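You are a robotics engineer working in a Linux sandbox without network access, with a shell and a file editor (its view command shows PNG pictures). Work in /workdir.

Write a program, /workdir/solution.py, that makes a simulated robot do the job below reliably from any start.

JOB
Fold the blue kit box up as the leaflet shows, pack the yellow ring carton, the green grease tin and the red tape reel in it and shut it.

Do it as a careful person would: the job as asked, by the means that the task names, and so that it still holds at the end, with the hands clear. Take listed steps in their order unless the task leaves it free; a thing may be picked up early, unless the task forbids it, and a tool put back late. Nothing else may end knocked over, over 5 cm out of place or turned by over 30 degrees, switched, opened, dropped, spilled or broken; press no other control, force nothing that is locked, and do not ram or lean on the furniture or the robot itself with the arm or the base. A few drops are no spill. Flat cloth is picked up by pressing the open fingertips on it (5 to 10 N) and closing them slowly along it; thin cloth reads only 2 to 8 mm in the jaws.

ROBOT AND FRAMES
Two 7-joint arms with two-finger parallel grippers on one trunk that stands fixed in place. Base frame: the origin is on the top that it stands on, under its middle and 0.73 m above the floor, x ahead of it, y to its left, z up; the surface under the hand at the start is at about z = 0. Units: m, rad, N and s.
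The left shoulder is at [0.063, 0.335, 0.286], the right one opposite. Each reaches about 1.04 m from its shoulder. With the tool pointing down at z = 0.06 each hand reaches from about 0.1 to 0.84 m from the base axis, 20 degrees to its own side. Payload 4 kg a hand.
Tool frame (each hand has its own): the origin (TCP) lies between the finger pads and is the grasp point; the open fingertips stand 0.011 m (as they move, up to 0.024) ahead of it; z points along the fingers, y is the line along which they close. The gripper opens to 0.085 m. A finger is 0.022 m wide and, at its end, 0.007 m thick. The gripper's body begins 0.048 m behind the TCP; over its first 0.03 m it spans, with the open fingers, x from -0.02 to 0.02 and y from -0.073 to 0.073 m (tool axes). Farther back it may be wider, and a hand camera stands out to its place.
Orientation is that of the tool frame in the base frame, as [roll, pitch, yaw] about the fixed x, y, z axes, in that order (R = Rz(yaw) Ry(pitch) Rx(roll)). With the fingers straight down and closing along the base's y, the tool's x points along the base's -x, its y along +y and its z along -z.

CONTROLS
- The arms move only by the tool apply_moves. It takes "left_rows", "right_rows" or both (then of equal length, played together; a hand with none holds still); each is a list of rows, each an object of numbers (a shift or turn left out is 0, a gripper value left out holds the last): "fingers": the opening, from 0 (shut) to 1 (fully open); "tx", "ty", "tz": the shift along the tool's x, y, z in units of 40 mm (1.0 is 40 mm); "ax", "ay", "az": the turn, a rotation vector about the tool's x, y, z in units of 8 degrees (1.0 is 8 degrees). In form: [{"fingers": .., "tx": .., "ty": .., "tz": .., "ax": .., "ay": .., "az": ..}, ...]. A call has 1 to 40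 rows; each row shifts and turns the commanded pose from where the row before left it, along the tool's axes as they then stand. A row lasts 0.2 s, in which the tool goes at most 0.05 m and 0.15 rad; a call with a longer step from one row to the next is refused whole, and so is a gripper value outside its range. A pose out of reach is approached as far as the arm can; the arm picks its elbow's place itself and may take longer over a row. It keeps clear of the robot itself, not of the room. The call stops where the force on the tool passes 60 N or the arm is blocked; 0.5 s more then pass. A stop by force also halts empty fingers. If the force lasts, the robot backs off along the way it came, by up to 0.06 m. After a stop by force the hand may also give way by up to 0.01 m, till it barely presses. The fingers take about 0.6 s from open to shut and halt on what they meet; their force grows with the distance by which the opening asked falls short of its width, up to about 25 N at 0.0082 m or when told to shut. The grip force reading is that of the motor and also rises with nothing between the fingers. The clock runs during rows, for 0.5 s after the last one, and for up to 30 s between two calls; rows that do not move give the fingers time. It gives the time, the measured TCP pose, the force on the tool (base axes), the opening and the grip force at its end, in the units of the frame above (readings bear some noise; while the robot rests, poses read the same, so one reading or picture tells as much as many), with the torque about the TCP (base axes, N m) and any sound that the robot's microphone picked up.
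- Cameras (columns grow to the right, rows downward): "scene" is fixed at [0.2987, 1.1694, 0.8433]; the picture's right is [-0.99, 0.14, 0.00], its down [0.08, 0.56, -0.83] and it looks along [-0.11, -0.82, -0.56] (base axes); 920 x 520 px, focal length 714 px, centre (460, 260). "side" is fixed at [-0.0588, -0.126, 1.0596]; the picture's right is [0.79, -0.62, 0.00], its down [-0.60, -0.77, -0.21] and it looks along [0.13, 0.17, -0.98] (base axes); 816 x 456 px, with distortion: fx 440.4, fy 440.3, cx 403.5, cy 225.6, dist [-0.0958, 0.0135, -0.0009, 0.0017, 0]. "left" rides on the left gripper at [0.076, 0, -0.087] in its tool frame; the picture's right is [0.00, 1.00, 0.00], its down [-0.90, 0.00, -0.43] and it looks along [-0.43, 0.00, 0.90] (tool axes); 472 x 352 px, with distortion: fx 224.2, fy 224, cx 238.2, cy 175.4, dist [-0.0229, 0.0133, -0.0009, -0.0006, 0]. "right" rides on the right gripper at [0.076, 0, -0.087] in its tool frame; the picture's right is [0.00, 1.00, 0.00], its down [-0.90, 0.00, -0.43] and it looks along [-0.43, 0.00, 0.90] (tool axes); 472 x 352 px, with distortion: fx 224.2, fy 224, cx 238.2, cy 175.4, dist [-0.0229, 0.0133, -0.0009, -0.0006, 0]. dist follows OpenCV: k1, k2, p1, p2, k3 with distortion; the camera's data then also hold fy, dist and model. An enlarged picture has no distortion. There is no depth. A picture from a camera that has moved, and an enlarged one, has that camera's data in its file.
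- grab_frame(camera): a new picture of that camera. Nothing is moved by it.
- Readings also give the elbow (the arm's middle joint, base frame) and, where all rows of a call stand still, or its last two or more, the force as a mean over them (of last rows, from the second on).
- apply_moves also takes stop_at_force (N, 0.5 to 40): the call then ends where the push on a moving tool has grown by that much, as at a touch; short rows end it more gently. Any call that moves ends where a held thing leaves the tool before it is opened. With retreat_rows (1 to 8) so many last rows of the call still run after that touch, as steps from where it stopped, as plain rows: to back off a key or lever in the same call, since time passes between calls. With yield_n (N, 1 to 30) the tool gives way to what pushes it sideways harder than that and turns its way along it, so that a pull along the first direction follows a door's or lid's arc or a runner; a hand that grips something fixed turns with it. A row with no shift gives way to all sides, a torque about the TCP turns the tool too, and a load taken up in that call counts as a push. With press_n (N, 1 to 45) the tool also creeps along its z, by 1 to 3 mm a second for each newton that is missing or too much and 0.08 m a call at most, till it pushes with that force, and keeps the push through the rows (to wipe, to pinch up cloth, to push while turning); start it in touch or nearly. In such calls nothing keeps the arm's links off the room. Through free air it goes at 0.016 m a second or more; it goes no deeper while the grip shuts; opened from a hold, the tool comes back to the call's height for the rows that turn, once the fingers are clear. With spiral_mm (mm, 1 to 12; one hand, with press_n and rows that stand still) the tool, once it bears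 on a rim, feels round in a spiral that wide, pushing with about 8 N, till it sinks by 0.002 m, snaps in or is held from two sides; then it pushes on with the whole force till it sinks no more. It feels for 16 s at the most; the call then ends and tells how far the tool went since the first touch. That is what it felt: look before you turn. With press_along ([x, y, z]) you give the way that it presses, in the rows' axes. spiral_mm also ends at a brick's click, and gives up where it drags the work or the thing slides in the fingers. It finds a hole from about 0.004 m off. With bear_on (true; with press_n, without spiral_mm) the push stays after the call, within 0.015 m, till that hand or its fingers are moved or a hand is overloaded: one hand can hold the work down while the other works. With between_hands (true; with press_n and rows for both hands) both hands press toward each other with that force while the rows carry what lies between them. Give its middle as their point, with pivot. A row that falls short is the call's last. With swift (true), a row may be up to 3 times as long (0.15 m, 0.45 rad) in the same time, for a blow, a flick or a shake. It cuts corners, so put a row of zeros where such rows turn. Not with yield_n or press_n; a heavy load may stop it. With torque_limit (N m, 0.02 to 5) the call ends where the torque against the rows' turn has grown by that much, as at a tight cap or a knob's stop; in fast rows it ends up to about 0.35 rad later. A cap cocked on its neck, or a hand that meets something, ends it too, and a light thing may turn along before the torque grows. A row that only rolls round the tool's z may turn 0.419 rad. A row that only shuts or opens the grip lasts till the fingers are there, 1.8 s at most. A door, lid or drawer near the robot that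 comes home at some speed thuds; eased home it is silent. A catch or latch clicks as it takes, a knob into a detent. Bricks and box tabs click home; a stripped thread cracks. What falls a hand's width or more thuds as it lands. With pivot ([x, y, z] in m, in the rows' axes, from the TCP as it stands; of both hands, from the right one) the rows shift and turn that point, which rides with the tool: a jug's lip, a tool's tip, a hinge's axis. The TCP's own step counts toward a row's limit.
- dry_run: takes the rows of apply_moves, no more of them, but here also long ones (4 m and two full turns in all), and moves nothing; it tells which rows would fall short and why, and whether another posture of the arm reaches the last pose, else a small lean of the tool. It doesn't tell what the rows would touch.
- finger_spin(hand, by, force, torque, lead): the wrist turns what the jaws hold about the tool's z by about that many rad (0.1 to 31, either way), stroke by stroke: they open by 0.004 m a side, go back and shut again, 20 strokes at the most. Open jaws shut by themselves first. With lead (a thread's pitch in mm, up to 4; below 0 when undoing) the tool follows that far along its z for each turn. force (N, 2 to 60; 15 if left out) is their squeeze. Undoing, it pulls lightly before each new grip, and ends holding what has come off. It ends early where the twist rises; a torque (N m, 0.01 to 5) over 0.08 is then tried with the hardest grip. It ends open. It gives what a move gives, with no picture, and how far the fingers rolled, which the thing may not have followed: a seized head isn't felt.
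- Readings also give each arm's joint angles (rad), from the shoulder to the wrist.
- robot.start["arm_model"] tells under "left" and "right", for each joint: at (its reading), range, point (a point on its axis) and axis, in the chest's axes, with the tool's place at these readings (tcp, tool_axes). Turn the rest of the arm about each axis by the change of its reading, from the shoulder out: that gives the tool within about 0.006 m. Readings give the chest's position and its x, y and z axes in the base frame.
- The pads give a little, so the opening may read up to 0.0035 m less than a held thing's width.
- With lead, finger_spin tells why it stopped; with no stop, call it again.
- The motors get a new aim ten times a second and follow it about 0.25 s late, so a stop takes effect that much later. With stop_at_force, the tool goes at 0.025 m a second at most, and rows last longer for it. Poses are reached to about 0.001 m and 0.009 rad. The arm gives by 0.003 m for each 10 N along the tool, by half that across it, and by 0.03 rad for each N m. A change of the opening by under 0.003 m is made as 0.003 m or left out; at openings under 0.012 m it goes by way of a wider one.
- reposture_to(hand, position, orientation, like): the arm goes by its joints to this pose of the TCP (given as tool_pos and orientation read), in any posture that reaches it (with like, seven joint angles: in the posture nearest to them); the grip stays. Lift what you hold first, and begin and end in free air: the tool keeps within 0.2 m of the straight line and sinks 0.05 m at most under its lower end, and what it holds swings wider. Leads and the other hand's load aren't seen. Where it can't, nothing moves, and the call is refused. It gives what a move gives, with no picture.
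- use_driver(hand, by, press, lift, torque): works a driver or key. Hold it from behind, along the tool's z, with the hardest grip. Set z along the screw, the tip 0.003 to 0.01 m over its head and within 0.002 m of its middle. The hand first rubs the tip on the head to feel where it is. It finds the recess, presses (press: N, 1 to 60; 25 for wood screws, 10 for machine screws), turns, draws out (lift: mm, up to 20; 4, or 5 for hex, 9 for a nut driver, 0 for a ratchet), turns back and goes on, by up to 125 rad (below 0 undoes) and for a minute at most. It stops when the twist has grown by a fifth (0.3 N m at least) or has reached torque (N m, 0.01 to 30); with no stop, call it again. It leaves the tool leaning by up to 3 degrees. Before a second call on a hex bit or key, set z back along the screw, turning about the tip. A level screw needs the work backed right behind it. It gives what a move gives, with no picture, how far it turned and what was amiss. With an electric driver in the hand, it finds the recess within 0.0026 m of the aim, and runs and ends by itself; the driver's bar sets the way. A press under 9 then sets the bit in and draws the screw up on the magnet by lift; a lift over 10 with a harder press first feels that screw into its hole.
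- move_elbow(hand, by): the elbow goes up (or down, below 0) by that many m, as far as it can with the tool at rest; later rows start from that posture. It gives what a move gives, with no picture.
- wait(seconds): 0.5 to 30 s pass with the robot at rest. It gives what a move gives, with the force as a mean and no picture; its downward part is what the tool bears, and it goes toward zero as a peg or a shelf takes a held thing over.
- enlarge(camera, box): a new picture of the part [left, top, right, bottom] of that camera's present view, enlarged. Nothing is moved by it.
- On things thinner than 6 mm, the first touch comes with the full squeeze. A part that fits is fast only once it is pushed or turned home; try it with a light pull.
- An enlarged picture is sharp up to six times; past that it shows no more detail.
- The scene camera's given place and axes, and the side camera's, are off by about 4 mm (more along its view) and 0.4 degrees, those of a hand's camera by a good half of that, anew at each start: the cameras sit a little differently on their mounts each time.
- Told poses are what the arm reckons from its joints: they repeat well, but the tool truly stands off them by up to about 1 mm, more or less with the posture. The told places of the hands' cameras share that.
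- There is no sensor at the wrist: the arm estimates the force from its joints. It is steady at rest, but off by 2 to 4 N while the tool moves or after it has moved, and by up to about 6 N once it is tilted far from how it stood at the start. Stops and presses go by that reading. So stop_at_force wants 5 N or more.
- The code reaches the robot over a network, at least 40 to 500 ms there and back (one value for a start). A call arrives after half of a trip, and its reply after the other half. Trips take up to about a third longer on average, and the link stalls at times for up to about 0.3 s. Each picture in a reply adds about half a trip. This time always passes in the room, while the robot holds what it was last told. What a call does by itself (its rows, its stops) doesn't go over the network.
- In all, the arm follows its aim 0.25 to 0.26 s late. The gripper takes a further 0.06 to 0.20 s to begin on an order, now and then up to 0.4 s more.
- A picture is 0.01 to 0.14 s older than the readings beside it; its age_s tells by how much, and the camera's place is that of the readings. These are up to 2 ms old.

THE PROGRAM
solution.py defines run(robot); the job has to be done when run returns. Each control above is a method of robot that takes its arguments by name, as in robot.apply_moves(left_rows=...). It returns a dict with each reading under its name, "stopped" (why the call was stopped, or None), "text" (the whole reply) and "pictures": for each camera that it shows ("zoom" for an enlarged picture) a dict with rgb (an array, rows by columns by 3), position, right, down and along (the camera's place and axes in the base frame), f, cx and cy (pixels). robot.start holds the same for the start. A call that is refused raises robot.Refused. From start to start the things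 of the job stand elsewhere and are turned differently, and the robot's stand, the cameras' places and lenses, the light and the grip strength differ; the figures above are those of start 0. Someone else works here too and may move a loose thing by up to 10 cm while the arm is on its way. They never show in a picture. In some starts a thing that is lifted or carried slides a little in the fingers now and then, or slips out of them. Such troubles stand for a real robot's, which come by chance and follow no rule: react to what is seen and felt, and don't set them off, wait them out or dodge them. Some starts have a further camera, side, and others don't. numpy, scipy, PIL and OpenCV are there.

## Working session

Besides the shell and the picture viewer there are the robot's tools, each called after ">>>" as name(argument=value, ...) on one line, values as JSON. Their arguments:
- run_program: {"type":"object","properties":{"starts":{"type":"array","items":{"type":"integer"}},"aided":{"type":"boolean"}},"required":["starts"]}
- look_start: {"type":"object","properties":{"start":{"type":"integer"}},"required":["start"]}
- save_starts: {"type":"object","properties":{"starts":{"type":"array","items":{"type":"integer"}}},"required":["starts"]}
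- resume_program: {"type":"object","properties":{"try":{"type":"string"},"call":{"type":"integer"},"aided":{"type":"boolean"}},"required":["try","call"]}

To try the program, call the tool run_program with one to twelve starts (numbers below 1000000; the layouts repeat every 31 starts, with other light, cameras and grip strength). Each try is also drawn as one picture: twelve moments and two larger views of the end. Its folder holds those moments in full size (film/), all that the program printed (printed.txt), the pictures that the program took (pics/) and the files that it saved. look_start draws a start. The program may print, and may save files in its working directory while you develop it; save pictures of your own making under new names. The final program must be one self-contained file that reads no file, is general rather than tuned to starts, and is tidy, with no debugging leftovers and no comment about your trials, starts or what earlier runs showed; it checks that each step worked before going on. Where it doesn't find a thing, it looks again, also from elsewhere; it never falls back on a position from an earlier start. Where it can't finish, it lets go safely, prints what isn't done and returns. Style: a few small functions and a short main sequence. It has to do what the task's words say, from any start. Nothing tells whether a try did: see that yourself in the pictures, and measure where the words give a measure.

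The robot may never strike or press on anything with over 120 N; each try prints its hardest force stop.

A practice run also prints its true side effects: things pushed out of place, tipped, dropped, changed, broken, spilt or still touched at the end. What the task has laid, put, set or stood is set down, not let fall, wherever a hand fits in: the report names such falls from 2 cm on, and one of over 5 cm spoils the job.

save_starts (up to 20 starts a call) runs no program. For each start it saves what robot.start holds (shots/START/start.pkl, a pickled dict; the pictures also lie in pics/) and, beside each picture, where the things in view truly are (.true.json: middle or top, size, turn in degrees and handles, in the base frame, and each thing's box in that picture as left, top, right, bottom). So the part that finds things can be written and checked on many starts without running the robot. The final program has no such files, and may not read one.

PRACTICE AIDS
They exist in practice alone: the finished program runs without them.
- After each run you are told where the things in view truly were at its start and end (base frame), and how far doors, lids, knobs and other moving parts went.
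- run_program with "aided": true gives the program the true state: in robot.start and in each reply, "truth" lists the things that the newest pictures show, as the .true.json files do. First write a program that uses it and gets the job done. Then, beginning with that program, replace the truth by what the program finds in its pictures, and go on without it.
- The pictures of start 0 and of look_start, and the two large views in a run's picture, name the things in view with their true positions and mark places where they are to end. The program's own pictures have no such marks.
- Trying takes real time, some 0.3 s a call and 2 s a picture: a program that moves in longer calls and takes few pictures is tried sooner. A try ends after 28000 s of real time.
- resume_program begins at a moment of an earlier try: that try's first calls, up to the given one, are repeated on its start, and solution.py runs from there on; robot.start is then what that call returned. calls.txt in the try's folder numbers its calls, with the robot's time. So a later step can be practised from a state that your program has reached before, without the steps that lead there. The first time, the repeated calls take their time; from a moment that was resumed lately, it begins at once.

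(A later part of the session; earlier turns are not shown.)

```bash
cd /workdir; cat src/d_jobs.py
```

```text
# ---------------------------------------------------------------- folding

OUTER, INNER = 1, -1
LID_LENGTH, WALL_LENGTH = 153.1, 39


def swept(world, *states):
    """Blocks for the box as it is, and as it will be with its hinges in each of these states."""
    blocks = standing(world.angles)
    for state in states:
        blocks += standing({**world.angles, **state}, set(PANELS) - set(carried_by(state)))
    return blocks


def swing_points(world, name, angles):
    """Points through which a panel and all on it pass, off the table, at these angles of its hinge."""
    points = np.vstack([box_points({**world.angles, name: angle}, 40, carried_by([name])) for angle in angles])
    return points[points[:, 2] > 5]


def pointing(p, name):
    """A hand's direction by its yaw, its lean toward its camera and its sway across that."""
    return turn(Z, getattr(p, name + "_yaw")) @ aim(0, getattr(p, name + "_lean"), getattr(p, name + "_sway"))


def pointing_ranges(name, lean, sway):
    return {name + "_yaw": (-200, 200), name + "_lean": (-lean, lean), name + "_sway": (-sway, sway)}


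def shut_fingers(x, y, z, direction):
    """The pose with the shut fingertips over x and y, and their lowest corner at z."""
    rise = PAD_HALF_WIDTH * abs(direction[..., 2, 0]) + PAD_THICKNESS * abs(direction[..., 2, 1])
    return shift(x, y, z + rise) @ direction @ shift(z=-tip(0))


def stroke(p, hinge, blocks, speed, points, width, tilt, pad=OUTER, pause=ROW_TIME,
           inward=0, sink=0, roll=None, twist=0):
    """The worker straddles a hinge, and the end of one pad's face follows (outward, up) points."""
    x, z, width, tilt = np.broadcast_arrays(*np.transpose(points), width, tilt)
    roll = p.roll if roll is None else roll
    poses = (place(*hinge) @ shift(x - inward + PAD_HALF_WIDTH * abs(sin(twist)), p.along,
                                   z - sink + PAD_HALF_WIDTH * abs(sin(roll)))
             @ turn(Z, twist) @ aim(90 * p.camera, tilt, roll) @ shift(0, -pad * p.camera * width / 2, -tip(width)))
    return Leg(WORKER, blocks, poses, width, speed, pause)


def stroke_ranges(along, roll):
    return {"camera": [-1, 1], "along": (-along, along), "roll": (-roll, roll)}


PEEL_RANGES = {"rock": [-1, 1], "squeeze": [6], "sink": [1.8]}


def peel(p, hinge, blocks, size, radius, width):
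    """Get a pad under the edge of a flat panel, and bend the panel up a little.

    One corner of the pad lifts the edge by friction while the pad rocks onto its other corner,
    which is then turned in below the edge. catch_edge feels how much squeeze and sink that takes."""
    rock, lead, trail = 11 * p.rock, -9 * p.rock, 5 * p.rock
    go = partial(stroke, p, hinge, blocks, width=width, tilt=4.5, roll=0, twist=lead)
    press, a = partial(go, 5, inward=p.squeeze, sink=p.sink), np.arange(10, 36, 5)
    return [go(FAST, [(size + NEAR, HOVER)]), go(30, [(size + NEAR, NEAR)]),
            partial(catch_edge, hinge=hinge, choice=p),
            press(np.c_[size - np.array([0, 0.5, 1, 1.5, 2]), (0.5, 1, 2, 3, 3)],
                  roll=rock * np.array([0.35, 0.7, 1, 1, 1]),
                  twist=lead + (trail - lead) * np.array([0, 0, 0, 0.57, 1])),
            press(np.c_[size - radius * (1 - cos(a)) - 3, radius * sin(a) - 2.5],
                  tilt=np.interp(a, (5, 15), (6, 13)), twist=trail * np.interp(a, (20, 35), (1, 0)),
                  roll=p.roll + (rock - p.roll) * np.interp(a, (15, 35), (1, 0))),
            partial(edge_is_held, hinge=hinge)]


def reach_out(p, role, poses):
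    """How far from under its shoulder a hand is at these poses in the box's frame."""
    return length((p.frame @ poses - shoulder(p.side * role))[..., :2, 3])


def in_line(p, hinge):
    """The cost of pushing out of line with the hand that holds, and of a rolled hand."""
    offset = (p.hold_y - hinge[1]) * cos(hinge[2]) - (p.hold_x - hinge[0]) * sin(hinge[2]) - p.along
    return (offset / 12) ** 2 + (p.roll / 7) ** 2 + (p.along / 40) ** 2


def held_down(name, spot, force, blocks, card, ranges, work, taste, outcome):
    """A job for the worker, during which the helper presses the card down within spot."""
    def legs(p):
        def helper(z, speed):
            return Leg(HELPER, blocks, shut_fingers(p.hold_x, p.hold_y, z, pointing(p, "hold")), 0, speed)

        hover, *rest = work(p)
        return [helper(HOVER, FAST), hover, partial(still_there, frame=p.frame), helper(NEAR, 30),
                partial(bear_down, role=HELPER, force=force), *rest, helper(10, 8), helper(HOVER, FAST),
                partial(observe, expected=outcome)]

    def weak_hold(p):
        far = np.maximum(reach_out(p, HELPER, shift(p.hold_x, p.hold_y)) - 600, 0)
        return (far / 100) ** 2 + (p.hold_lean / 25) ** 2 + (p.hold_sway / 11) ** 2

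    return Job(name, {"hold_x": spot[0], "hold_y": spot[1], **pointing_ranges("hold", 30, 18), **ranges},
               legs, lambda p: taste(p) + weak_hold(p), card=card)


def flap_job(world, name):
    """Fold a side, a wing or the lid's flap. Card springs back, so it is bent well over."""
    hinge, angle, failures = PANELS[name].hinge, world.angles[name], world.tries[f"fold the {name}"]
    size, along, spot = ((39, 45, ((-45, 45), (-65, 65))) if name in SIDES else
                         (30.5, 25, ((-40, 40), (150, 255))) if name in WINGS else
                         (30.4, 35, ((-55, 55), (165, 245))))
    eared = any(world.angles[ear] > 30 for ear in carried_by([name])[1:])
    top = 103 if name == "lid flap" else 99 if eared else 170
    creep = 3 + 2 * failures if top > 100 else 1
    blocks = standing(world.angles, but=carried_by([name]))

    def work(p):
        go = partial(stroke, p, hinge, blocks, width=45, tilt=5)
        if angle < 15:
            legs, a = peel(p, hinge, blocks, size, size, 45), np.arange(45, 91, 15)
        else:
            a = np.linspace(np.clip(angle - 25, 15, 60), 90, 6)
            x, z = size * cos(a[0]) + 9, max(0, size * sin(a[0]) - 9)
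            legs = [go(FAST, [(x, HOVER)]), go(25, [(x, z + 10)]), go(8, [(x, z)])]
        legs.append(go(8, np.c_[size * cos(a) - 2, np.maximum(size * sin(a) - 10, 0)],
                       inward=0.7 * p.squeeze * np.interp(a, (45, 90), (1, 0))))
        a, radius = np.linspace(90, top, 2 + (top - 90) // 10), size - 9
        arc = np.c_[radius * cos(a) - 2 * sin(a), 1.5 + radius * sin(a) + 2 * cos(a)]
        widths = np.interp(a, (97, 132), (45, 22))
        return legs + [go(6, arc[1:], width=widths[1:]), partial(note_give, choice=p),
                       go(6, arc[-1:], width=widths[-1], sink=p.sink, pause=creep),
                       go(15, [*arc[-2::-2], (14, radius), (14, 45)], width=widths[-1]),
                       go(FAST, [(14, HOVER)], width=widths[-1])]

    return held_down(f"fold the {name}", spot, 32,
                     swept(world, {name: 90}, {name: (90 + top) / 2}, {name: top}),
                     swing_points(world, name, np.arange(max(angle, 12), 91, 25)),
                     {**stroke_ranges(along, 18), **PEEL_RANGES}, work, partial(in_line, hinge=hinge),
                     {name: 89 if name in SIDES else 95 if name in WINGS else 54,
                      **{ear: world.angles[ear] if eared else -15 for ear in carried_by([name])[1:]}})


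def ear_job(world, name):
    """Shut fingers sweep an ear round into the box, then set its side upright again."""
    side, failures = PANELS[name].parent, world.tries[f"fold the {name}"]
    sx, sy = np.sign(PANELS[name].hinge[:2])
    blocks = standing(world.angles, but=[name, side])

    def work(p):
        direction = pointing(p, "push")

        def against(speed, x, y, z, nx, ny, gap):
            """The fingers stand this gap off upright card that faces (nx, ny) at x and y."""
            across = [direction[..., 0, i] * nx + direction[..., 1, i] * ny for i in (X, Y, Z)]
            reach = (CARD / 2 + gap + PAD_HALF_WIDTH * abs(across[X]) + 10 * abs(across[Y])
                     + np.maximum(across[Z], 0) * np.maximum(WALL_LENGTH - z, 0))
            poses = shift(x + reach * nx, y + reach * ny, z) @ direction @ shift(z=-tip(0))
            return Leg(WORKER, blocks, poses, 0, speed)

        def ear(speed, a, z=10, gap=0):
            a = np.array(a)
            return against(speed, sx * (82 - 34 * sin(a)), sy * (78.3 + 34 * cos(a)), np.array(z),
                           sx * cos(a), sy * sin(a), gap)

        def wall(speed, z, gap):
            return against(speed, sx * 81.5, sy * 50, np.array(z), sx, 0, np.array(gap))

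        return [ear(FAST, -60, HOVER, 14), ear(FAST, -60, gap=14),
                ear(12, range(-60, 91, 15))._replace(force_limit=min(15 + 8 * failures, 40)),
                ear(12, np.linspace(100, 168, 7))._replace(pause=2), ear(15, 168, (10, 45, 58), 12),
                wall(FAST, (58, 28), 18), wall(8, 28, -4.5)._replace(pause=1), wall(15, 28, 14), wall(FAST, HOVER, 14)]

    def taste(p):
        """Fingers that lean over the ear push at its top, and so press its tip into the card below."""
        over = np.maximum(pointing(p, "push")[..., :2, 2] * (6 * sx, 22 * sy), 0) * (1 + min(failures, 2))
        return ((p.push_lean / 10) ** 2 + (p.push_sway / 8) ** 2 + length(over) ** 2
                + (np.hypot(p.hold_x, p.hold_y) / 60) ** 2)

    return held_down(f"fold the {name}", ((-55, 55), (-50, 50)), 28, swept(world, {name: 90}, {name: 140}),
                     swing_points(world, name, (30, 60)), pointing_ranges("push", 20, 15), work, taste,
                     {name: 86, side: 88})


def front_job(world):
    """Raise the front wall, roll it over the ears and pinch it until its tabs click home."""
    hinge = PANELS["front wall"].hinge
    blocks = standing(world.angles, but=ROLLED + EARS)
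    wall, top, inner = (world.angles[name] for name in ROLLED)

    def work(p):
        outside = partial(stroke, p, hinge, blocks, width=60, tilt=4)
        inside = partial(outside, pad=INNER)
        curl = [*peel(p, hinge, blocks, 82, 43, 60),
                outside(8, [(68, 26), (62, 34), (52.5, 44), (42, 53)], inward=p.squeeze * np.array([0.5, 0.3, 0.1, 0])),
                outside(10, [(25, 63), (7, 68), (-10, 67), (-25, 63)], width=(60, 50, 40, 30)),
                outside(8, [(-30, 58), (-32, 50), (-33, 42)], width=30, pause=1),
                outside(20, [(-22, 60), (0, 72), (30, 70), (56, 64)], width=(30, 40, 55, 60), pause=0),
                outside(25, [(56, 92)])]
        tip_in = [inside(FAST, [(58, 92), (58, 56)], width=0),
                  inside(10, [(32, 58), (11, 61), (-5, 60), (-15, 54), (-21, 46), (-22, 41.5)], width=0,
                         tilt=(4, 4, 0, -5, -10, -12)),
                  partial(note_give, choice=p),
                  inside(6, [(-22, 41.5)] * 5 + [(-24, 41.5), (-28, 41)], width=(0, 0, 8, 16, 26, 34, 38),
                         tilt=[-12] * 6 + [0], sink=p.sink)]
        a = np.linspace(np.clip(wall - 15, 10, 45), 90, 7)
        arc = np.c_[WALL_LENGTH * cos(a) - 1, np.maximum(WALL_LENGTH * sin(a) - 9, 0)]
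        straddle = [outside(FAST, [(arc[0, 0] + 16, 92)]), outside(25, [arc[0] + (16, 10)]),
                    outside(8, [arc[0] + (16, 0), *arc]), outside(6, [(-1, 37)] * 4, width=(60, 50, 40, 30), tilt=17)]
        legs = straddle if top + inner > 82 else tip_in if wall + top + inner > 60 else curl + tip_in
        legs += [inside(4, [(x, z)], width=width, tilt=tilt, sink=share * p.sink) for x, z, width, tilt, share in (
            (-30, 39, 35, 8, 1), (-30, 36, 33, 8, 1), (-29, 29, 31, 4, 0.7), (-25, 24, 26, 2, 0.4),
            (-27, 15, 28, 0, 0), (-26, 8, 27, 0, 0), (-20, 9, 21, 0, 0), (-15, 12, 16, 0, 0))]
        legs += [inside(4, [(-8, z)] * 2, width=9, tilt=tilt)._replace(width=0)
                 for z, tilt in ((12, 0), (9, 8), (7, -8), (6, 4), (6, -8), (6, 4), (6, -8), (9, 0))]
        inside = partial(inside, tilt=0)
        return legs + [inside(6, [(-15, 15)] * 2, width=22), inside(30, [(-15, 62)], width=22),
                       inside(8, [(-6, 62), (-6, WALL_HEIGHT + NEAR - CARD)], width=0),
                       partial(bear_down, role=WORKER, force=30), inside(20, [(-6, HOVER + 15)], width=0)]

    return held_down("fold the front wall", ((-55, 55), (-10, 70)), 30, standing(world.angles),
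                     swing_points(world, "front wall", (8, 25, 50)), {**stroke_ranges(10, 15), **PEEL_RANGES}, work,
                     partial(in_line, hinge=hinge), dict.fromkeys(ROLLED, 90))


def lift_job(world):
    """Swing the lid up by its flap, so that it stays off the table for a finger to get behind it."""
    hinge = PANELS["back wall"].hinge
    blocks = standing(world.angles, but=carried_by(["back wall"]))

    def work(p):
        def swing(speed, a, tilt, width, out=0, back=0):
            a, radius = np.array(a), LID_LENGTH + WALL_LENGTH
            poses = (place(*hinge) @ shift(radius * cos(a) + out, p.along, CARD / 2 + radius * sin(a))
                     @ aim(90 * p.camera, -np.array(tilt), p.roll) @ shift(z=-32 - np.array(back)))
            return Leg(WORKER, blocks, poses, width, speed)

        low = world.angles["back wall"] + 0.8 * world.angles["lid"]
        up = np.linspace(low, 85, 18)[1:]
        return [swing(FAST, low, 0, 50, 10, HOVER - 10), swing(FAST, low, 0, 50, 10, 20), swing(8, low, 0, 50, 10),
                swing(8, [low] * 4, 0, np.array([35, 20, 3, 0]), np.array([7, 4, 0, 0])), swing(8, low, 0, 0),
                swing(25, up, (up - low) * 21 / (85 - low), 0), swing(35, (75, 60, 45, 30), 21, 0),
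                swing(8, (30, 30), 21, 50), swing(FAST, 30, 21, 50, back=60)._replace(pause=1.5)]

    return held_down("fold the back wall", ((-50, 50), (-50, 30)), 22,
                     swept(world, {"back wall": 45}, {"back wall": 85, "lid flap": 30}),
                     swing_points(world, "back wall", (3, 15, 30, 50, 70, 85)), stroke_ranges(35, 15), work,
                     lambda p: 0.3 * in_line(p, hinge) + (p.roll / 10) ** 2, {"back wall": 25, "lid": 3})


def close_job(world):
    """The helper tips the lid over from behind and then backs the box, and the worker shuts it.

    The worker's hand forms a hook: one finger keeps the lid down while the other tucks the flap in."""
    hinge, now = PANELS["back wall"].hinge, standing(world.angles)
    wall, lid = world.angles["back wall"], world.angles["lid"]

    def way(angle):
        return np.stack([cos(angle), sin(angle)], -1)

    def behind_lid(walls, lids, gap=0):
        slope = np.add(walls, lids)
        corner = (0, CARD / 2) + WALL_LENGTH * way(walls) + 154.5 * way(slope) + CARD / 2 * way(slope - 90)
        down = np.interp(slope, (75, 125), (20, 55))[..., None]
        return corner - down * way(np.maximum(slope, 65)) + gap * way(-25)

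    def legs(p):
        def push(speed, points, lean=25, blocks=()):
            """The shut fingertips' edge that faces the lid follows (backward, up) points."""
            x, z = np.transpose(points)
            poses = (place(*hinge) @ shift(x, p.push_along, z) @ aim(0, np.array(lean), p.push_roll)
                     @ shift(PAD_HALF_WIDTH) @ turn(Z, p.push_flip) @ shift(z=-tip(0)))
            return Leg(HELPER, blocks, poses, 0, speed)

        def steady(speed, depth, blocks=()):
            """The back fingertip bears on top of the front wall."""
            return stroke(p, hinge, blocks, speed, [(-160, WALL_HEIGHT) + depth * way(-65)], 44, -25)

        def hook(speed, *places, blocks=()):
            """A place is the lid's slope, how far in from its edge the hook is, and how far above it."""
            points = [(3, 40.3) + (inward - LID_LENGTH) * way(-slope) + (gap - 18) * way(90 - slope)
                      for slope, inward, gap in places]
            return stroke(p, hinge, blocks, speed, points, 44, np.array(places)[:, 0] - 26.3, INNER)

        start, walls, bent = behind_lid(wall, lid, gap=35), np.linspace(wall, 90, 13), max(lid, 10)
        lids = np.interp(np.arange(13), (0, 5), (lid, bent))
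        back_up = [push(FAST, [(15, 100), (15, 25)], 15), push(6, [(3, 25)], 15)]
        if wall + lid < 138:
            tip_over = [
                steady(FAST, -50, now), push(FAST, [start + (0, 70)], blocks=now),
                partial(still_there, frame=p.frame), steady(FAST, -6.5), partial(bear_down, role=WORKER, force=12),
                push(FAST, [start]), push(8, [behind_lid(wall, lid, gap=-2)]),
                push(20, behind_lid(walls[:6], lids[:6], gap=-2)), push(20, behind_lid(walls[6:], lids[6:])),
                push(20, behind_lid(90, np.linspace(bent, max(bent, 46), 9))), box_is_held,
                steady(5, -5), steady(FAST, -65),
                push(15, behind_lid(90, np.linspace(max(bent, 49), 62, 4))),
                hook(FAST, (28, -82, 15), (28, -32, 25)), hook(6, (28, -29, 6), (24, -29, 0)),
                push(FAST, [behind_lid(90, 62) + 20 * way(50)]), *back_up]
        else:
            tip_over = [hook(FAST, (36, -29, 50), blocks=now), push(FAST, [(20, 100)], 15, now),
                        partial(still_there, frame=p.frame), *back_up, hook(10, (34, -29, 0), (24, -29, 0))]
        return [*tip_over, hook(5, (20, -26, 0), (19, -10, 0), (18, 9, 0)), lid_follows,
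                hook(5, (13, 9, 0), (8.8, 8, 0)), lid_follows, hook(5, (8.8, -25, 0)),
                *[leg for slope in (6, 3.5, 1.5, -0.3) for leg in (hook(6, (slope, -25, 0)), lid_follows)],
                hook(6, (0, -27, 30)), push(FAST, [(20, 25), (30, 110)], 15), hook(FAST, (10, -27, 80)), lid_stays]

    return Job("shut the lid",
               {**stroke_ranges(35, 12), "push_along": (-35, 35), "push_roll": (-20, 20), "push_flip": [0, 180]}, legs,
               lambda p: (p.along / 20) ** 2 + (p.roll / 6) ** 2 + (p.push_along / 20) ** 2 + (p.push_roll / 9) ** 2,
               card=swing_points(world, "back wall", (wall, 60, 90)))


# ---------------------------------------------------------------- moving the box and the items

SLOTS = {"ring carton": (0, 39), "grease tin": (-32, -22), "tape reel": (32, -22)}


def watching(p, points):
    """The cost of an idle helper that does not have these points of the box's frame in view."""
    return 4 * (1 - in_view(free_hand(p, HELPER)[:, 0], points, 420).mean(-1, keepdims=True))


def carry_job(world, target):
    """Slide the box along the way to the target, as far as the arm goes.

    It is pinched by a raised side, or, while it lies flat, dragged by both fingertips."""
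    raised = [np.sign(PANELS[name].hinge[0]) for name in SIDES if 70 < world.angles[name] < 105]
    frames = inverse(world.frame) @ box_way(world, target, np.linspace(0, 1, 6))[0]
    blocks = standing(world.angles)
    passing = [Block(into @ inverse(frame), half + 20, 0) for into, half, _ in blocks for frame in frames]
    wide, shut, high = (28, 0, 0) if raised else (70, 70, 3)

    def pressed(p, poses):
        """Flat card needs some 14 N, and an arm gives the more the farther out it reaches."""
        return poses if raised else shift(z=-np.maximum(2 + reach_out(p, WORKER, poses) ** 2 / 28000, 4.5)) @ poses

    def legs(p):
        if raised:
            slope = np.where(p.wall < 0, *(world.angles[name] for name in SIDES))
            grip = (place(81.5 * p.wall, 0, 90 - 90 * p.wall) @ shift(15 * cos(slope), p.along, 16)
                    @ aim(90 * p.camera, 90 - slope, p.roll) @ shift(z=-tip(0)))
        else:
            grip = (place(p.x, p.y, p.yaw) @ shift(z=CARD + PAD_HALF_WIDTH * abs(sin(p.roll))) @ aim(0, p.roll)
                    @ shift(z=-tip(wide)))
        way = inverse(p.frame) @ box_way(world, target, p.share * np.linspace(0, 1, 13))
        near, above = shift(z=high) @ grip, shift(z=HOVER - 16 * bool(raised)) @ grip
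        return [Leg(HELPER, passing, free_hand(p, HELPER), OPEN, FAST), Leg(WORKER, blocks, above, wide, FAST),
                partial(still_there, frame=p.frame), Leg(WORKER, (), near, wide, 25),
                Leg(WORKER, (), pressed(p, grip).repeat(3, 1), shut, 4),
                Leg(WORKER, (), pressed(p, way[:, 1:] @ grip), shut, 20),
                Leg(WORKER, (), (way[:, -1:] @ near).repeat(2, 1), wide, 25),
                Leg(WORKER, (), way[:, -1:] @ above, wide, FAST), partial(observe, moved_to=(p.frame @ way)[0, -1])]

    def taste(p):
        arrival = (inverse(p.frame) @ box_way(world, target, p.share))[:, 0]
        off_middle = p.along if raised else np.hypot(p.x, p.y - 40) / 2
        return (25 * (1 - p.share) + (p.roll / 10) ** 2 + (off_middle / 35) ** 2
                + watching(p, apply(arrival, box_points(world.angles, 200)[::6])))

    ranges = ({"wall": raised, **stroke_ranges(45, 20)} if raised else
              {"x": (-30, 30), "y": (-40, 220), "yaw": (-200, 200), "roll": (-25, 25)})
    return Job("move the box", {"share": (0.2, 1), **ranges, **free_ranges(HELPER)}, legs, taste)


def item_job(world, name, title, ranges, goal, taste, packing):
    """Pick an item up and set it down at goal(p), a pose in the box's frame.

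    In a tight spot the jaws may come askew to it, since it turns as they shut."""
    item = ITEMS[name]
    blocks = standing(world.angles) + [item_block(other, inverse(world.frame) @ world.item_pose(other))
                                       for other in world.packed]
    distant = [Block(into, half + 20, rounding) for into, half, rounding in blocks]
    skew = 0 if packing or item.round else 35
    wide, firm, loose = min(item.width + 30 + skew, OPEN), item.width - 7, item.width + 7
    in_hand = world.held and {"side": [world.worker],
                              "lean": [-np.degrees(np.arcsin(world.arms.pose[world.worker][2, 0]))]}

    def legs(p):
        grip = (shift(z=4 + PAD_HALF_WIDTH * abs(sin(p.lean))) @ turn(Z, p.grip_yaw) @ aim(0, p.lean)
                @ shift(z=-tip(item.width)))
        source, target = inverse(p.frame) @ world.item_pose(name) @ turn(Z, p.skew), goal(p)

        def at(pose, heights, width, speed):
            return Leg(WORKER, blocks, pose @ shift(z=np.array(heights)) @ grip, width, speed)

        pick = [at(source, HOVER, wide, FAST), partial(item_still_there, name=name), at(source, 22, wide, FAST),
                at(source, 0, wide, 5)._replace(force_limit=15), at(source, (0, 0, 0), firm, 10),
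                partial(take_hold, name=name), at(source, (10, HOVER), firm, 25), partial(take_hold, name=name)]
        return [Leg(HELPER, distant, free_hand(p, HELPER), OPEN, FAST), *([] if in_hand else pick),
                at(target, HOVER, firm, FREE_WAY), *[partial(still_there, frame=p.frame)] * packing,
                at(target, 42, firm, 20), at(target, 12, firm, 5)._replace(force_limit=15), at(target, -0.5, firm, 4),
                partial(put_down, name=name, pose=target[0, 0], packing=packing),
                at(target, (-0.5, -0.5), loose, 4), at(target, (20, HOVER), loose, 20),
                partial(item_in_place, name=name)]

    turning = (-200, 200) if item.round else [0, 180]
    ranges = {"grip_yaw": turning, "put_yaw": turning, "lean": (-40, 40), "skew": (-skew, skew), **ranges,
              **free_ranges(HELPER), **(in_hand or {})}
    return Job(title, ranges, legs, lambda p: taste(p) + (p.lean / 15) ** 2 + (p.skew / 10) ** 2
               + watching(p, lifted(INSIDE, CARD)), name)


def pack_job(world, name):
    others = [item_block(other, place(*world.items[other][:3])) for other in world.packed]
    slot = np.array(SLOTS[name])

    def goal(p):
        return shift(z=CARD) @ place(p.x, p.y, p.put_yaw)

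    def taste(p):
        rim = apply(goal(p), item_rim(name))
        spare = np.minimum(np.minimum(rim[..., :2] - INSIDE[0], INSIDE[1] - rim[..., :2]).min((-1, -2)),
                           gap_to_blocks(rim, 0, others) - 6)
        return 3 * np.maximum(-spare, 0) + (np.hypot(p.x - slot[0], p.y - slot[1]) / 5) ** 2 / (1 + 9 * len(others))

    return item_job(world, name, f"pack the {name}", {"x": (-45, 45), "y": (-40, 45)}, goal, taste, True)


def aside_job(world, name, frames):
    """Put an item down on bare table, well away from the box at each of these frames."""
    outline = apply(frames, box_points(world.angles, 60)).reshape(-1, 3)[:, :2]
    others = np.array([world.item_pose(other)[:2, 3] for other in world.items if other != name])

    def taste(p):
        spot = np.c_[p.x, p.y]
        near_box, near_item = (length(spot[:, None] - points).min(1) for points in (outline, others))
        elbow_room = world.room.gap(lifted(spot, 110))
        spare = np.min([world.room.floor_gap(lifted(spot, 0)) - 50, elbow_room - 60, near_box - 70, near_item - 90], 0)
        return (2 * np.maximum(-spare, 0) + 0.1 * np.maximum(130 - near_box, 0) + 0.1 * np.maximum(170 - elbow_room, 0)
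                + 0.01 * length(spot - frames[-1, :2, 3]))[:, None]

    return item_job(world, name, f"set the {name} aside", {"x": (-100, 750), "y": (-750, 750), "put_yaw": (-200, 200)},
                    lambda p: inverse(p.frame) @ place(p.x, p.y, p.put_yaw), taste, False)
```

```bash
cd /workdir; cat src/b_vision.py; sed -n 1,330p src/a_geom.py | grep -n "ITEM\|def item\|def search\|def one\|def aim\|def place\|def spot_of" 
```

```text
# ---------------------------------------------------------------- pictures

class Picture:
    """An undistorted picture, sorted by colour, with the place of its camera."""

    def __init__(self, camera, data, mount, robot_balls):
        self.camera, self.robot_balls = camera, robot_balls
        self.told = shift(*np.multiply(data["position"], 1000))
        axes = np.transpose([data["right"], data["down"], data["along"]])
        self.told[:3, :3] = Rotation.from_matrix(axes).as_matrix()
        self.pose = self.told @ mount
        self.focal = np.array([data["f"], data.get("fy", data["f"])])
        self.centre = np.array([data["cx"], data["cy"]]) - 0.5
        lens = np.eye(3)
        lens[:2, :2], lens[:2, 2] = np.diag(self.focal), self.centre
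        rgb = cv2.undistort(np.ascontiguousarray(data["rgb"]), lens,
                            np.array(data.get("dist", np.zeros(5)), float)).astype(np.float32)
        self.size, self.rgb = np.array(rgb.shape[1::-1]), cv2.GaussianBlur(rgb, (0, 0), 0.8)
        self.sort_colours()

    def sort_colours(self):
        """The wood of the table serves as the white balance."""
        logs = np.log(self.rgb + 8)
        red, blue = logs[..., 0] - logs[..., 1], logs[..., 2] - logs[..., 1]
        wood = (red - blue > 0.5) & (abs(red + 0.7 * blue) < 0.3)
        cast = 0.07, -0.11
        if wood.mean() > 0.05:
            wood &= red - blue > np.median((red - blue)[wood])
            cast = np.median(red[wood]) - 0.255, np.median(blue[wood]) + 0.37
        red, blue = red - cast[0], blue - cast[1]
        warmth, tint, lit = red - blue, red + 0.69 * blue, logs.max(-1) > 4
        self.colours = {"blue": warmth < -0.42,
                        "wood": (warmth > 0.28) & (abs(tint) < 0.12) & lit,
                        "surely wood": (warmth > 0.45) & (abs(tint) < 0.12) & lit,
                        "yellow": (tint < -0.13) & (red > -0.1) & (blue < -0.22) & lit,
                        "green": (red < -0.2) & (blue < 0.05),
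                        "red": (red > 0.35) & (tint > 0.28) & lit,
                        "glare": (logs.min(-1) > 5) & (warmth < 0.25)}
        self.coolness = -warmth

    @property
    def eye(self):
        return self.pose[:3, 3]

    def project(self, points, pose=None):
        """Pixels of points; those behind the camera land far outside the picture."""
        local = apply(inverse(self.pose if pose is None else pose), points)
        return local[..., :2] / np.maximum(local[..., 2:], 1e-3) * self.focal + self.centre

    def rays(self, pixels):
        rays = lifted((pixels - self.centre) / self.focal, 1) @ self.pose[:3, :3].T
        return rays / length(rays)[:, None]

    def holds(self, pixels, margin=0):
        return ((pixels >= margin) & (pixels <= self.size - 1 - margin)).all(-1)

    def read(self, image, pixels, order=0):
        return ndimage.map_coordinates(image.astype(np.float32, copy=False),
                                       np.moveaxis(pixels[..., ::-1], -1, 0), order=order)

    def hidden(self, points):
        """Whether the robot stands between the camera and each point."""
        middles, radii = self.robot_balls
        middles, points = middles - self.eye, points - self.eye
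        rays = points / length(points)[:, None]
        along = rays @ middles.T
        covered = (middles ** 2).sum(-1) - along ** 2 < (radii + 1) ** 2
        linkage = (self.camera in HANDS.values()) & (rays @ self.pose[:3, :3] @ (0, 1, -0.33) > 0)
        return linkage | (covered & (along > 0) & (length(middles) > radii + 5)
                          & (along < length(points)[:, None])).any(-1)

    @cached_property
    def votes(self):
        """Rays that miss the robot, each with a vote for (1) or against (-1) blue card."""
        pixels = grid((2, 2), self.size - 2, 2.5).reshape(-1, 3)[:, :2]
        pixels = pixels[~self.hidden(self.eye + 600 * self.rays(pixels))]
        return self.rays(pixels), np.clip(4 * self.read(self.coolness, pixels, 1) - 1, -1, 1)


def from_above(pictures, colour, points):
    """Whether any picture shows this colour at each of the points."""
    return np.any([picture.read(picture.colours[colour], picture.project(points))
                   for picture in pictures], 0)


def grid(low, high, step):
    ticks = [np.arange(a, b, step) for a, b in zip(low, high)]
    return np.stack(np.meshgrid(*ticks, [0.0], indexing="ij"), -1)[..., 0, :]


# ---------------------------------------------------------------- finding the box

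Fit = namedtuple("Fit", "values share hits misses")


def prisms():
    """Each panel, and each tab, as (panel, outline, bounding planes, which faces are blue)."""
    shapes = [(name, panel.outline) for name, panel in PANELS.items()]
    shapes += [("inner wall", [(x, -166.5), (x + 34, -166.5), (x + 34, -163.5), (x, -163.5)])
               for x in (-62, 28)]
    for name, outline in shapes:
        middles, ways = border(outline, 1000)
        normals = ways[:, ::-1] * (1, -1)
        planes = np.r_[np.c_[lifted(normals, 0), -(normals * middles).sum(1)],
                       [(0, 0, -1, 0), (0, 0, 1, -CARD)]]
        joined = [any(cv2.pointPolygonTest(np.float32(other), tuple(point), False) > 0
                      for _, other in shapes) for point in middles + 0.5 * normals]
        yield name, outline, planes, np.array(joined + [True, True])


PRISMS = list(prisms())


def cast_rays(origin, rays, poses, behind=(np.inf, False)):
    """How far each ray goes until it meets one of the panels in poses, and whether it is blue there."""
    depth, blue = (np.full(len(rays), value) for value in behind)
    rays = np.ascontiguousarray(rays.T, np.float32)
    for name, _, planes, blue_faces in PRISMS:
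        if name in poses:
            planes = planes @ inverse(poses[name])
            rate = np.float32(planes[:, :3]) @ rays + np.float32(1e-12)
            reach = np.float32(-planes[:, :3] @ origin - planes[:, 3])[:, None] / rate
            entry = np.where(rate < 0, reach, 0)
            first = entry.max(0)
            hit = first < np.minimum(np.where(rate > 0, reach, np.inf).min(0), depth)
            depth[hit], blue[hit] = first[hit], blue_faces[entry[:, hit].argmax(0)]
    return depth, blue


def edge_marks():
    """Points on the edges of both faces of the flat blank: panel, point and direction."""
    marks = [(list(PANELS).index(name), *point, z, *way, 0) for name, outline, _, _ in PRISMS
             for point, way in zip(*border(outline, 5)) for z in (0, CARD)]
    marks = np.array(marks)
    return marks[:, 0].astype(int), marks[:, 1:4], marks[:, 4:]


MARK_PANEL, MARK_POINT, MARK_WAY = edge_marks()


def box_state(values):
    """Panel poses in the room from x, y, yaw and the hinge angles."""
    values = np.moveaxis(values, -1, 0)
    return {name: place(*values[:3]) @ pose
            for name, pose in folded(dict(zip(HINGES, values[3:]))).items()}


def marks_at(poses, marks, ahead=0):
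    stack = np.stack(list(poses.values()), -3)[..., MARK_PANEL[marks], :, :]
    return apply(stack, (MARK_POINT + ahead * MARK_WAY)[marks, None])[..., 0, :]


def blue_borders(picture, poses):
    """The marks at which blue should end in the picture: index, pixel and outward normal."""
    marks = np.arange(len(MARK_PANEL))
    points = marks_at(poses, marks)
    marks = marks[picture.holds(picture.project(points), 5) & ~picture.hidden(points)]
    pixels, eye = picture.project(points[marks]), picture.eye
    normals = (picture.project(marks_at(poses, marks, 1)) - pixels)[:, ::-1] * (1, -1)
    normals /= length(normals)[:, None] + 1e-9
    depths, blue = zip(*(cast_rays(eye, picture.rays(pixels + s * normals), poses) for s in (-.2, .2, -2, 2)))
    seen = ((blue[0] != blue[1]) & (blue[0] == blue[2]) & (blue[1] == blue[3])
            & (np.minimum(*depths[:2]) > length(points[marks] - eye) - 4))
    return marks[seen], pixels[seen], (normals * np.where(blue[0], 1, -1)[:, None])[seen]


def border_offsets(picture, pixels, normals, reach):
    """How many pixels farther out the blue really ends; NaN where it doesn't within reach."""
    def along(image, steps):
        return picture.read(image, pixels[:, None] + steps[..., None] * normals[:, None], 1)

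    steps = np.arange(-reach - 1, reach + 1.1, 0.5)
    blue = along(picture.coolness, steps) > 0.25
    ends = np.where(blue[:, :-1] & ~blue[:, 1:], steps[1:], 99)
    steps = np.take_along_axis(ends, abs(ends).argmin(1)[:, None], 1) + np.arange(-2.5, 2.6, 0.5)
    change = sum(np.diff(along(picture.rgb[..., channel], steps)) ** 2 for channel in (0, 2)) + 1e-6
    offsets = np.average(steps[:, 1:] - 0.25, 1, change)
    return np.where(abs(offsets) < reach, offsets, np.nan)


def agreement(pictures, values):
    """For each expected bit of border: its panel, and whether the pictures show it there."""
    poses, panels, found = box_state(values), [], []
    for picture in pictures:
        marks, pixels, normals = blue_borders(picture, poses)
        panels.append(MARK_PANEL[marks])
        found.append(np.isfinite(border_offsets(picture, pixels, normals, 2.5)))
    return np.concatenate(panels), np.concatenate(found)


def mount_pose(values):
    x, y, z, a, b, c = np.moveaxis(values, -1, 0)
    return shift(x, y, z) @ turn(X, a) @ turn(Y, b) @ turn(Z, c)


def fit_borders(pictures, values, doubt, cameras=()):
    """Fit the box's values, each within its doubt, and the mounts of the named cameras."""
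    count = len(values)
    prior = np.r_[values, np.zeros(6 * len(cameras))]
    doubt = np.r_[doubt, [2.5, 2.5, 2.5, 0.3, 0.3, 0.3] * len(cameras)]
    values = prior.copy()
    for reach in (9, 7, 5, 3, 2, 2):
        nudged = values + 0.01 * np.r_[np.zeros((1, len(values))), np.eye(len(values))]
        poses = box_state(nudged[:, :count])
        matrix, vector = np.diag(doubt ** -2.0), (prior - values) / doubt ** 2
        for picture in pictures:
            eyes = picture.pose[None]
            if picture.camera in cameras:
                at = count + 6 * cameras.index(picture.camera)
                eyes = picture.told @ mount_pose(nudged[:, at:at + 6])
                picture.pose = eyes[0]
            marks, pixels, normals = blue_borders(picture, {name: p[0] for name, p in poses.items()})
            offsets = border_offsets(picture, pixels, normals, reach)
            slopes = ((picture.project(marks_at(poses, marks), eyes)[1:] - pixels) * normals).sum(-1) / 0.01
            weights = np.nan_to_num(0.5 / (1 + (3 * offsets / reach) ** 2))
            matrix += (slopes * weights) @ slopes.T
            vector += slopes @ (weights * np.nan_to_num(offsets))
        values += np.linalg.solve(matrix, vector)
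    return values[:count], dict(zip(cameras, mount_pose(values[count:].reshape(-1, 6))))


def rough_place(pictures, values, reach, twist):
    """The place, within reach and twist of values, at which the box covers most blue."""
    faces = []
    for name, pose in folded(dict(zip(HINGES, values[3:]))).items():
        points = grid(BOUNDS[name][0, :2] + 4, BOUNDS[name][1, :2], 22).reshape(-1, 3)
        faces.append(apply(pose, points + (0, 0, CARD)))
    faces = np.vstack(faces)
    blues = [cv2.GaussianBlur(np.float32(p.colours["blue"]) - 1.5 * np.float32(p.colours["wood"]),
                              (0, 0), 2) for p in pictures]

    def cost(p):
        points = apply(place(p.x, p.y, p.yaw)[:, 0], faces)
        votes = sum(picture.read(blue, picture.project(points)) for picture, blue in zip(pictures, blues))
        return -np.clip(votes, -1.5, 1).mean(-1)

    x, y, yaw = values[:3]
    best, _ = search(cost, {"x": (x - reach, x + reach), "y": (y - reach, y + reach),
                            "yaw": (yaw - twist, yaw + twist)}, islands=32, rounds=20)
    return np.r_[best.x, best.y, best.yaw, values[3:]]


def with_angles(values, angles):
    return np.r_[values[:3], list({**dict(zip(HINGES, values[3:])), **angles}.values())]


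def rough_angles(pictures, values, hinges):
    """The values with the angles of these hinges at which the box covers most blue."""
    def part(angles, moving):
        poses = box_state(with_angles(values, dict(zip(hinges, angles))))
        return {name: pose for name, pose in poses.items() if (name in carried_by(hinges)) == moving}

    def cost(angles):
        poses = part(angles, True)
        return 0.4 * abs(angles - now).sum() - sum(
            picture.votes[1][cast_rays(picture.eye, picture.votes[0], poses, rest)[1]].sum()
            for picture, rest in zip(pictures, rests))

    now = np.array([values[3 + HINGES.index(name)] for name in hinges])
    rests = [cast_rays(picture.eye, picture.votes[0], part(now, False)) for picture in pictures]
    best, _ = search(lambda p: np.apply_along_axis(cost, 1, np.hstack(list(vars(p).values()))),
                     {name: (-55 * (name in EARS), 112) for name in hinges}, islands=min(2 * len(hinges), 6),
                     rounds=10, size=15, guess=dict(zip(hinges, now)))
    return with_angles(values, vars(best))


def fit_box(pictures, values, unsure=()):
    """The box's values close to these, the share of its borders that agree, and each panel's tally."""
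    doubt = [6 if name in unsure else 3 if abs(angle) > 3 else 0.3 for name, angle in zip(HINGES, values[3:])]
    values, _ = fit_borders(pictures, values, np.r_[8, 8, 3, doubt])
    panels, found = agreement(pictures, values)
    return Fit(values, found.sum() / (len(found) + 15),
               *(dict(zip(PANELS, np.bincount(panels[which], minlength=len(PANELS)))) for which in (found, ~found)))


def fit_lid(pictures, values):
    """The best fit of the box with its lid shut, ajar, sprung back or lying back."""
    def blue_covered(fit):
        poses = box_state(fit.values)
        return sum(picture.votes[1][cast_rays(picture.eye, picture.votes[0], poses)[1]].sum() for picture in pictures)

    stands = (87, 93, 86), (86, 80, 70), (82, 67, 50), (82, 67, 20), (51, 44, 55), (25, 3, 54)
    guesses = [rough_place(pictures, with_angles(values, dict(zip(LID, stand))), 30, 8) for stand in stands]
    return max((fit_box(pictures, guess, LID) for guess in guesses), key=blue_covered)


# ---------------------------------------------------------------- finding the items

Sighting = namedtuple("Sighting", "x y yaw doubt")
COMPASS = np.c_[cos(np.arange(0, 360, 10)), sin(np.arange(0, 360, 10))]


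def fit_item(picture, name, pixels):
    """The place at which the item's outline fits round these pixels, which may leave out its sides."""
    def misfit(values):
        *spot, blur = values
        top, foot = ((picture.project(apply(place(*spot), rim)) @ COMPASS.T).max(0) + blur for rim in rims)
        return np.r_[np.clip(extent, top, np.maximum(top, foot)) - extent, 1.5 * blur] * scale

    rims = item_rim(name, ITEM_HEIGHT + 1), item_rim(name, 1)
    extent = (pixels @ COMPASS.T).max(0)
    ray = picture.rays(pixels.mean(0)[None])[0]
    distance = (picture.eye[Z] - ITEM_HEIGHT) / max(-ray[Z], 0.05)
    scale = distance / picture.focal[0]
    if not 500 < len(pixels) * scale ** 2 < 15000:
        return None
    fit = min((least_squares(misfit, [*(picture.eye + distance * ray)[:2], yaw, 0], loss="soft_l1", max_nfev=25)
               for yaw in ([0] if ITEMS[name].round else [0, 60, 120])), key=lambda f: f.cost)
    outline = apply(place(*fit.x[:3]), np.vstack(rims))
    unseen = np.mean(~picture.holds(picture.project(outline), 3) | picture.hidden(outline))
    coarseness = max(abs(fit.x[3]), 1) * scale / max(-ray[Z], 0.05)
    return Sighting(*fit.x[:3], 3 * np.abs(fit.fun).mean() + coarseness + 20 * unseen)


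def sightings(pictures, name):
    """Everything of the item's colour and about its shape, surest first. Glare may whiten it."""
    found = []
    for picture in pictures:
        colour = picture.colours[ITEMS[name].colour]
        for mask in (colour, colour | picture.colours["glare"]):
            count, labels = cv2.connectedComponents(cv2.morphologyEx(np.uint8(mask), cv2.MORPH_CLOSE, np.ones((5, 5))))
            found += [fit_item(picture, name, np.argwhere(labels == label)[:, ::-1])
                      for label in range(1, count) if colour[labels == label].sum() > 40]
    return sorted({s for s in found if s and s.doubt < 35}, key=lambda s: s.doubt)


def item_votes(picture, name, spot, panels):
    """Rays that pass close to a spot, with their votes for or against the item and their depths in the box."""
    points = spot + grid((-75, -75), (75, 75), 3).reshape(-1, 3) @ picture.pose[:3, :3].T
    pixels = picture.project(points[~picture.hidden(points)])
    votes = picture.read(np.where(picture.colours[ITEMS[name].colour], 1,
                                  -1 * (picture.colours["surely wood"] | picture.colours["blue"])), pixels)
    rays = picture.rays(pixels[votes != 0])
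    return picture.eye, rays, votes[votes != 0] / length(spot - picture.eye), cast_rays(picture.eye, rays, panels)[0]


def likeness(name, poses, views):
    """How well, up to 1, the item at each of these poses accounts for its colour in views from item_votes."""
    item, into = ITEMS[name], np.float32(inverse(poses @ shift(z=ITEM_HEIGHT / 2)))
    halves, score = np.float32([[item.length], [item.width], [ITEM_HEIGHT]]) / 2, 0
    for eye, rays, votes, depths in views:
        start, ways = into[:, :3] @ np.float32([*eye, 1])[:, None], into[:, :3, :3] @ np.float32(rays.T) + 1e-9
        middle, span = -start / ways, halves / abs(ways)
        if item.round:
            rate = (ways[:, :2] ** 2).sum(1, keepdims=True)
            middle[:, :2] = -(start * ways)[:, :2].sum(1, keepdims=True) / rate
            miss = ((start + middle * ways)[:, :2] ** 2).sum(1, keepdims=True)
            span[:, :2] = np.sqrt(np.maximum(halves[X] ** 2 - miss, 0) / rate)
        score += ((middle - span).max(1) < np.minimum((middle + span).min(1), depths + 5)) @ votes
    return score / (0.3 + sum(votes[votes > 0].sum() for _, _, votes, _ in views))


def fit_solid(name, spot, views):
    """The item's pose near a spot, however it lies, and the likeness that it has there."""
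    def poses(p):
        pose = place(p.x, p.y, p.heading) @ turn(Y, p.tilt) @ turn(Z, p.spin) @ shift(z=-ITEM_HEIGHT / 2)
        return shift(z=p.lift - apply(pose, item_rim(name))[..., Z].min(-1)) @ pose

    best, cost = search(lambda p: np.ravel(0.002 * p.lift + 0.0005 * p.tilt) - likeness(name, poses(p)[:, 0], views),
                        {"x": spot[X] + np.array([-40, 40]), "y": spot[Y] + np.array([-40, 40]), "lift": (0, 40),
                         "heading": (-200, 200), "tilt": (0, 90), "spin": [0] if ITEMS[name].round else (-100, 100)},
                        islands=24, rounds=28, guess={"x": spot[X], "y": spot[Y], "lift": 0, "tilt": 0})
    return poses(best), -cost


# ---------------------------------------------------------------- the room

def signed_distance(solid, step):
    outside, inside = ndimage.distance_transform_edt(~solid), ndimage.distance_transform_edt(solid)
    return np.float32(step * np.where(solid, 0.5 - inside, outside - 0.5))


class Room:
    """The table, the walls at its back and ends, and whatever stands on it for good."""
    STEP = 10
    STAND_HEIGHT, STAND_SLOPE, CLUTTER_HEIGHT = 275, 1.96, 100

    def __init__(self, pictures, box, items):
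        self.pictures, self.box = pictures, box
        self.find_table()
        self.low = np.array([-950.0, -1100.0, 0.0])
        cells = grid(self.low[:2], (950, 1100), self.STEP)
        points = apply(self.frame, cells)
        on_table = self.on_table(points)
        trunk = self.trunk_heights(points, 0)
        bare = self.seen_bare(points) | self.under_blank(points, 15) | (self.trunk_heights(points, 25) > 0)
        for item in items:
            bare |= length(points[..., :2] - item[:2]) < 60
        taken = ndimage.binary_opening(on_table & ~bare, np.ones((3, 3)))
        heights = np.maximum(self.clutter_heights(taken, cells[..., 0] < self.extent[0, 0] + 50), trunk)
        heights[(cells[..., 0] > self.extent[1, 0]) | (cells[..., 1] < self.extent[0, 1])
                | (cells[..., 1] > self.extent[1, 1])] = 2000
        self.heights = heights
        self.space = signed_distance(np.arange(0, 800, self.STEP) < heights[..., None], self.STEP)
        self.floor = signed_distance(taken | ~on_table, self.STEP)[..., None]
        self.into = (inverse(self.frame @ shift(*self.low))[:3] / self.STEP).astype(np.float32)
        self.not_bare = points[::4, ::4][taken[::4, ::4]]

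    def seen_bare(self, points):
        """Where the pictures show wood, leaving out its blurred borders and grazing views.

        At the borders the hand cameras, being nearer, have the last word."""
        def wood_in(picture, blur):
            inner = cv2.erode(np.uint8(picture.colours["wood"]), np.ones((blur, blur)))
            return picture.read(inner, picture.project(points)) > 0

        close = [picture for picture in self.pictures if picture.camera in HANDS.values()]
        sure = np.any([wood_in(picture, 7) & (length(points - picture.eye) ** 2 < 2500 * picture.eye[Z])
                       for picture in close], 0)
        wood = sure | np.any([wood_in(picture, 3) for picture in self.pictures if picture not in close], 0)
        doubtful = wood & ~ndimage.binary_erosion(wood, np.ones((5, 5))) & ~sure
        spots = points[doubtful]
        wood[doubtful] = ~np.any([picture.holds(picture.project(spots), 5) & ~picture.hidden(spots)
                                  & (length(spots - picture.eye) < 650) for picture in close], 0)
        return wood

    def unknown(self, middle, reach):
        """Points of the table top, within reach of middle, that no picture has shown to be bare."""
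        return self.not_bare[length(self.not_bare - middle) < reach]

    def on_table(self, points):
        points = apply(inverse(self.frame), points)[..., :2]
        return ((points > self.extent[0]) & (points < self.extent[1])).all(-1)

    def under_blank(self, points, margin):
        x, y, _ = np.moveaxis(apply(inverse(self.box), points), -1, 0)
        return (abs(x) < np.interp(y, (-165, -128, 124, 255, 304), (76, 120, 120, 108, 60)) + margin) & (
            abs(y - 69) < 235 + margin)

    @staticmethod
    def trunk_heights(points, margin):
        """The arms' feet and the mast between them, which leans back."""
        x, y = points[..., 0], abs(points[..., 1])
        return np.select([(x < 15 + margin) & (x > -350) & (y < 28 + margin),
                          np.hypot(x - 60, y - 330) < 52 + margin,
                          (np.hypot(x, y) < 54 + margin) | (abs(x) < 88 + margin) & (y < 28 + margin)],
                         [215 - 4.2 * x, 330, 120])

    def find_table(self):
        """frame has its x across the table toward the back wall; extent is the table in it."""
        points = grid((-900, -1100), (1100, 1100), self.STEP)
        wood = ndimage.binary_opening(from_above(self.pictures, "surely wood", points), np.ones((4, 4)))
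        labels, _ = ndimage.label(wood)
        wood &= np.bincount(labels.ravel())[labels] > 150
        ways = np.arange(0, 180, 0.5)
        across = points[wood][:, :2] @ np.array([cos(ways), sin(ways)])
        way = ways[np.ptp(np.percentile(across, (0.5, 99.5), axis=0), axis=0).argmin()]
        print_on_leaflet = from_above(self.pictures, "blue", points) & ~self.under_blank(points, 30)
        offsets = apply(turn(Z, -way), points[print_on_leaflet] - self.box[:3, 3])
        self.frame = turn(Z, way + 180 * (np.sign(offsets[abs(offsets[:, 1]) < 500, 0]).sum() < 0))
        feet = apply(inverse(self.frame), np.array([shoulder(side)[:3, 3] for side in HANDS]))[:, :2]
        known = np.r_[apply(inverse(self.frame), points[wood])[:, :2], feet + (60, 135), feet - (0, 135)]
        self.extent = np.array([known.min(0), known.max(0)]) + [[-5], [5]]

    def clutter_heights(self, taken, brink):
        """What reaches far back is a leaflet's stand, which slopes away; the rest is low.

        What lies wholly in the brink is the floor, seen past the table's edge."""
        runs, _ = ndimage.label(taken, [[0, 1, 0]] * 3)
        rows = np.indices(taken.shape)[0]
        behind = rows - ndimage.minimum(rows, runs, np.arange(runs.max() + 1))[runs]
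        slope = np.minimum(self.STAND_SLOPE * self.STEP * (behind + 1), self.STAND_HEIGHT)
        deep = np.bincount(runs.ravel())[runs] * self.STEP > 110
        heights = np.isin(runs, runs[taken & ~brink]) * np.where(deep, slope, self.CLUTTER_HEIGHT)
        return ndimage.grey_dilation(heights, (1, 5))

    def lookup(self, field, points):
        cells = self.into[:, :3] @ points.reshape(-1, 3).T.astype(np.float32) + self.into[:, 3:] + 0.5
        index = np.ravel_multi_index(cells.astype(int), field.shape, mode="clip")
        return field.ravel()[index].reshape(points.shape[:-1])

    def gap(self, points):
        return self.lookup(self.space, points)

    def floor_gap(self, points):
        """How far inside the bare table top each point lies, seen from above."""
        return self.lookup(self.floor, points)
64:def place(x, y, yaw):
68:def spot_of(pose):
81:def aim(yaw, lean_x=0.0, lean_y=0.0):
86:def search(cost, ranges, islands=16, rounds=18, size=24, guess=None, enough=-np.inf):
118:def one(choice):
210:CARD, WALL_HEIGHT, ITEM_HEIGHT = 3, 42, 18
256:ITEMS = {"ring carton": Item("yellow", 70, 42, False), "grease tin": Item("green", 50, 50, True),
303:def item_block(name, pose):
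304:    item = ITEMS[name]
306:    return Block(inverse(pose @ shift(z=ITEM_HEIGHT / 2)),
307:                 np.array([item.length / 2 - rounding, item.width / 2 - rounding, ITEM_HEIGHT / 2]), rounding)
322:def item_rim(name, z=0.0):
323:    item = ITEMS[name]
```

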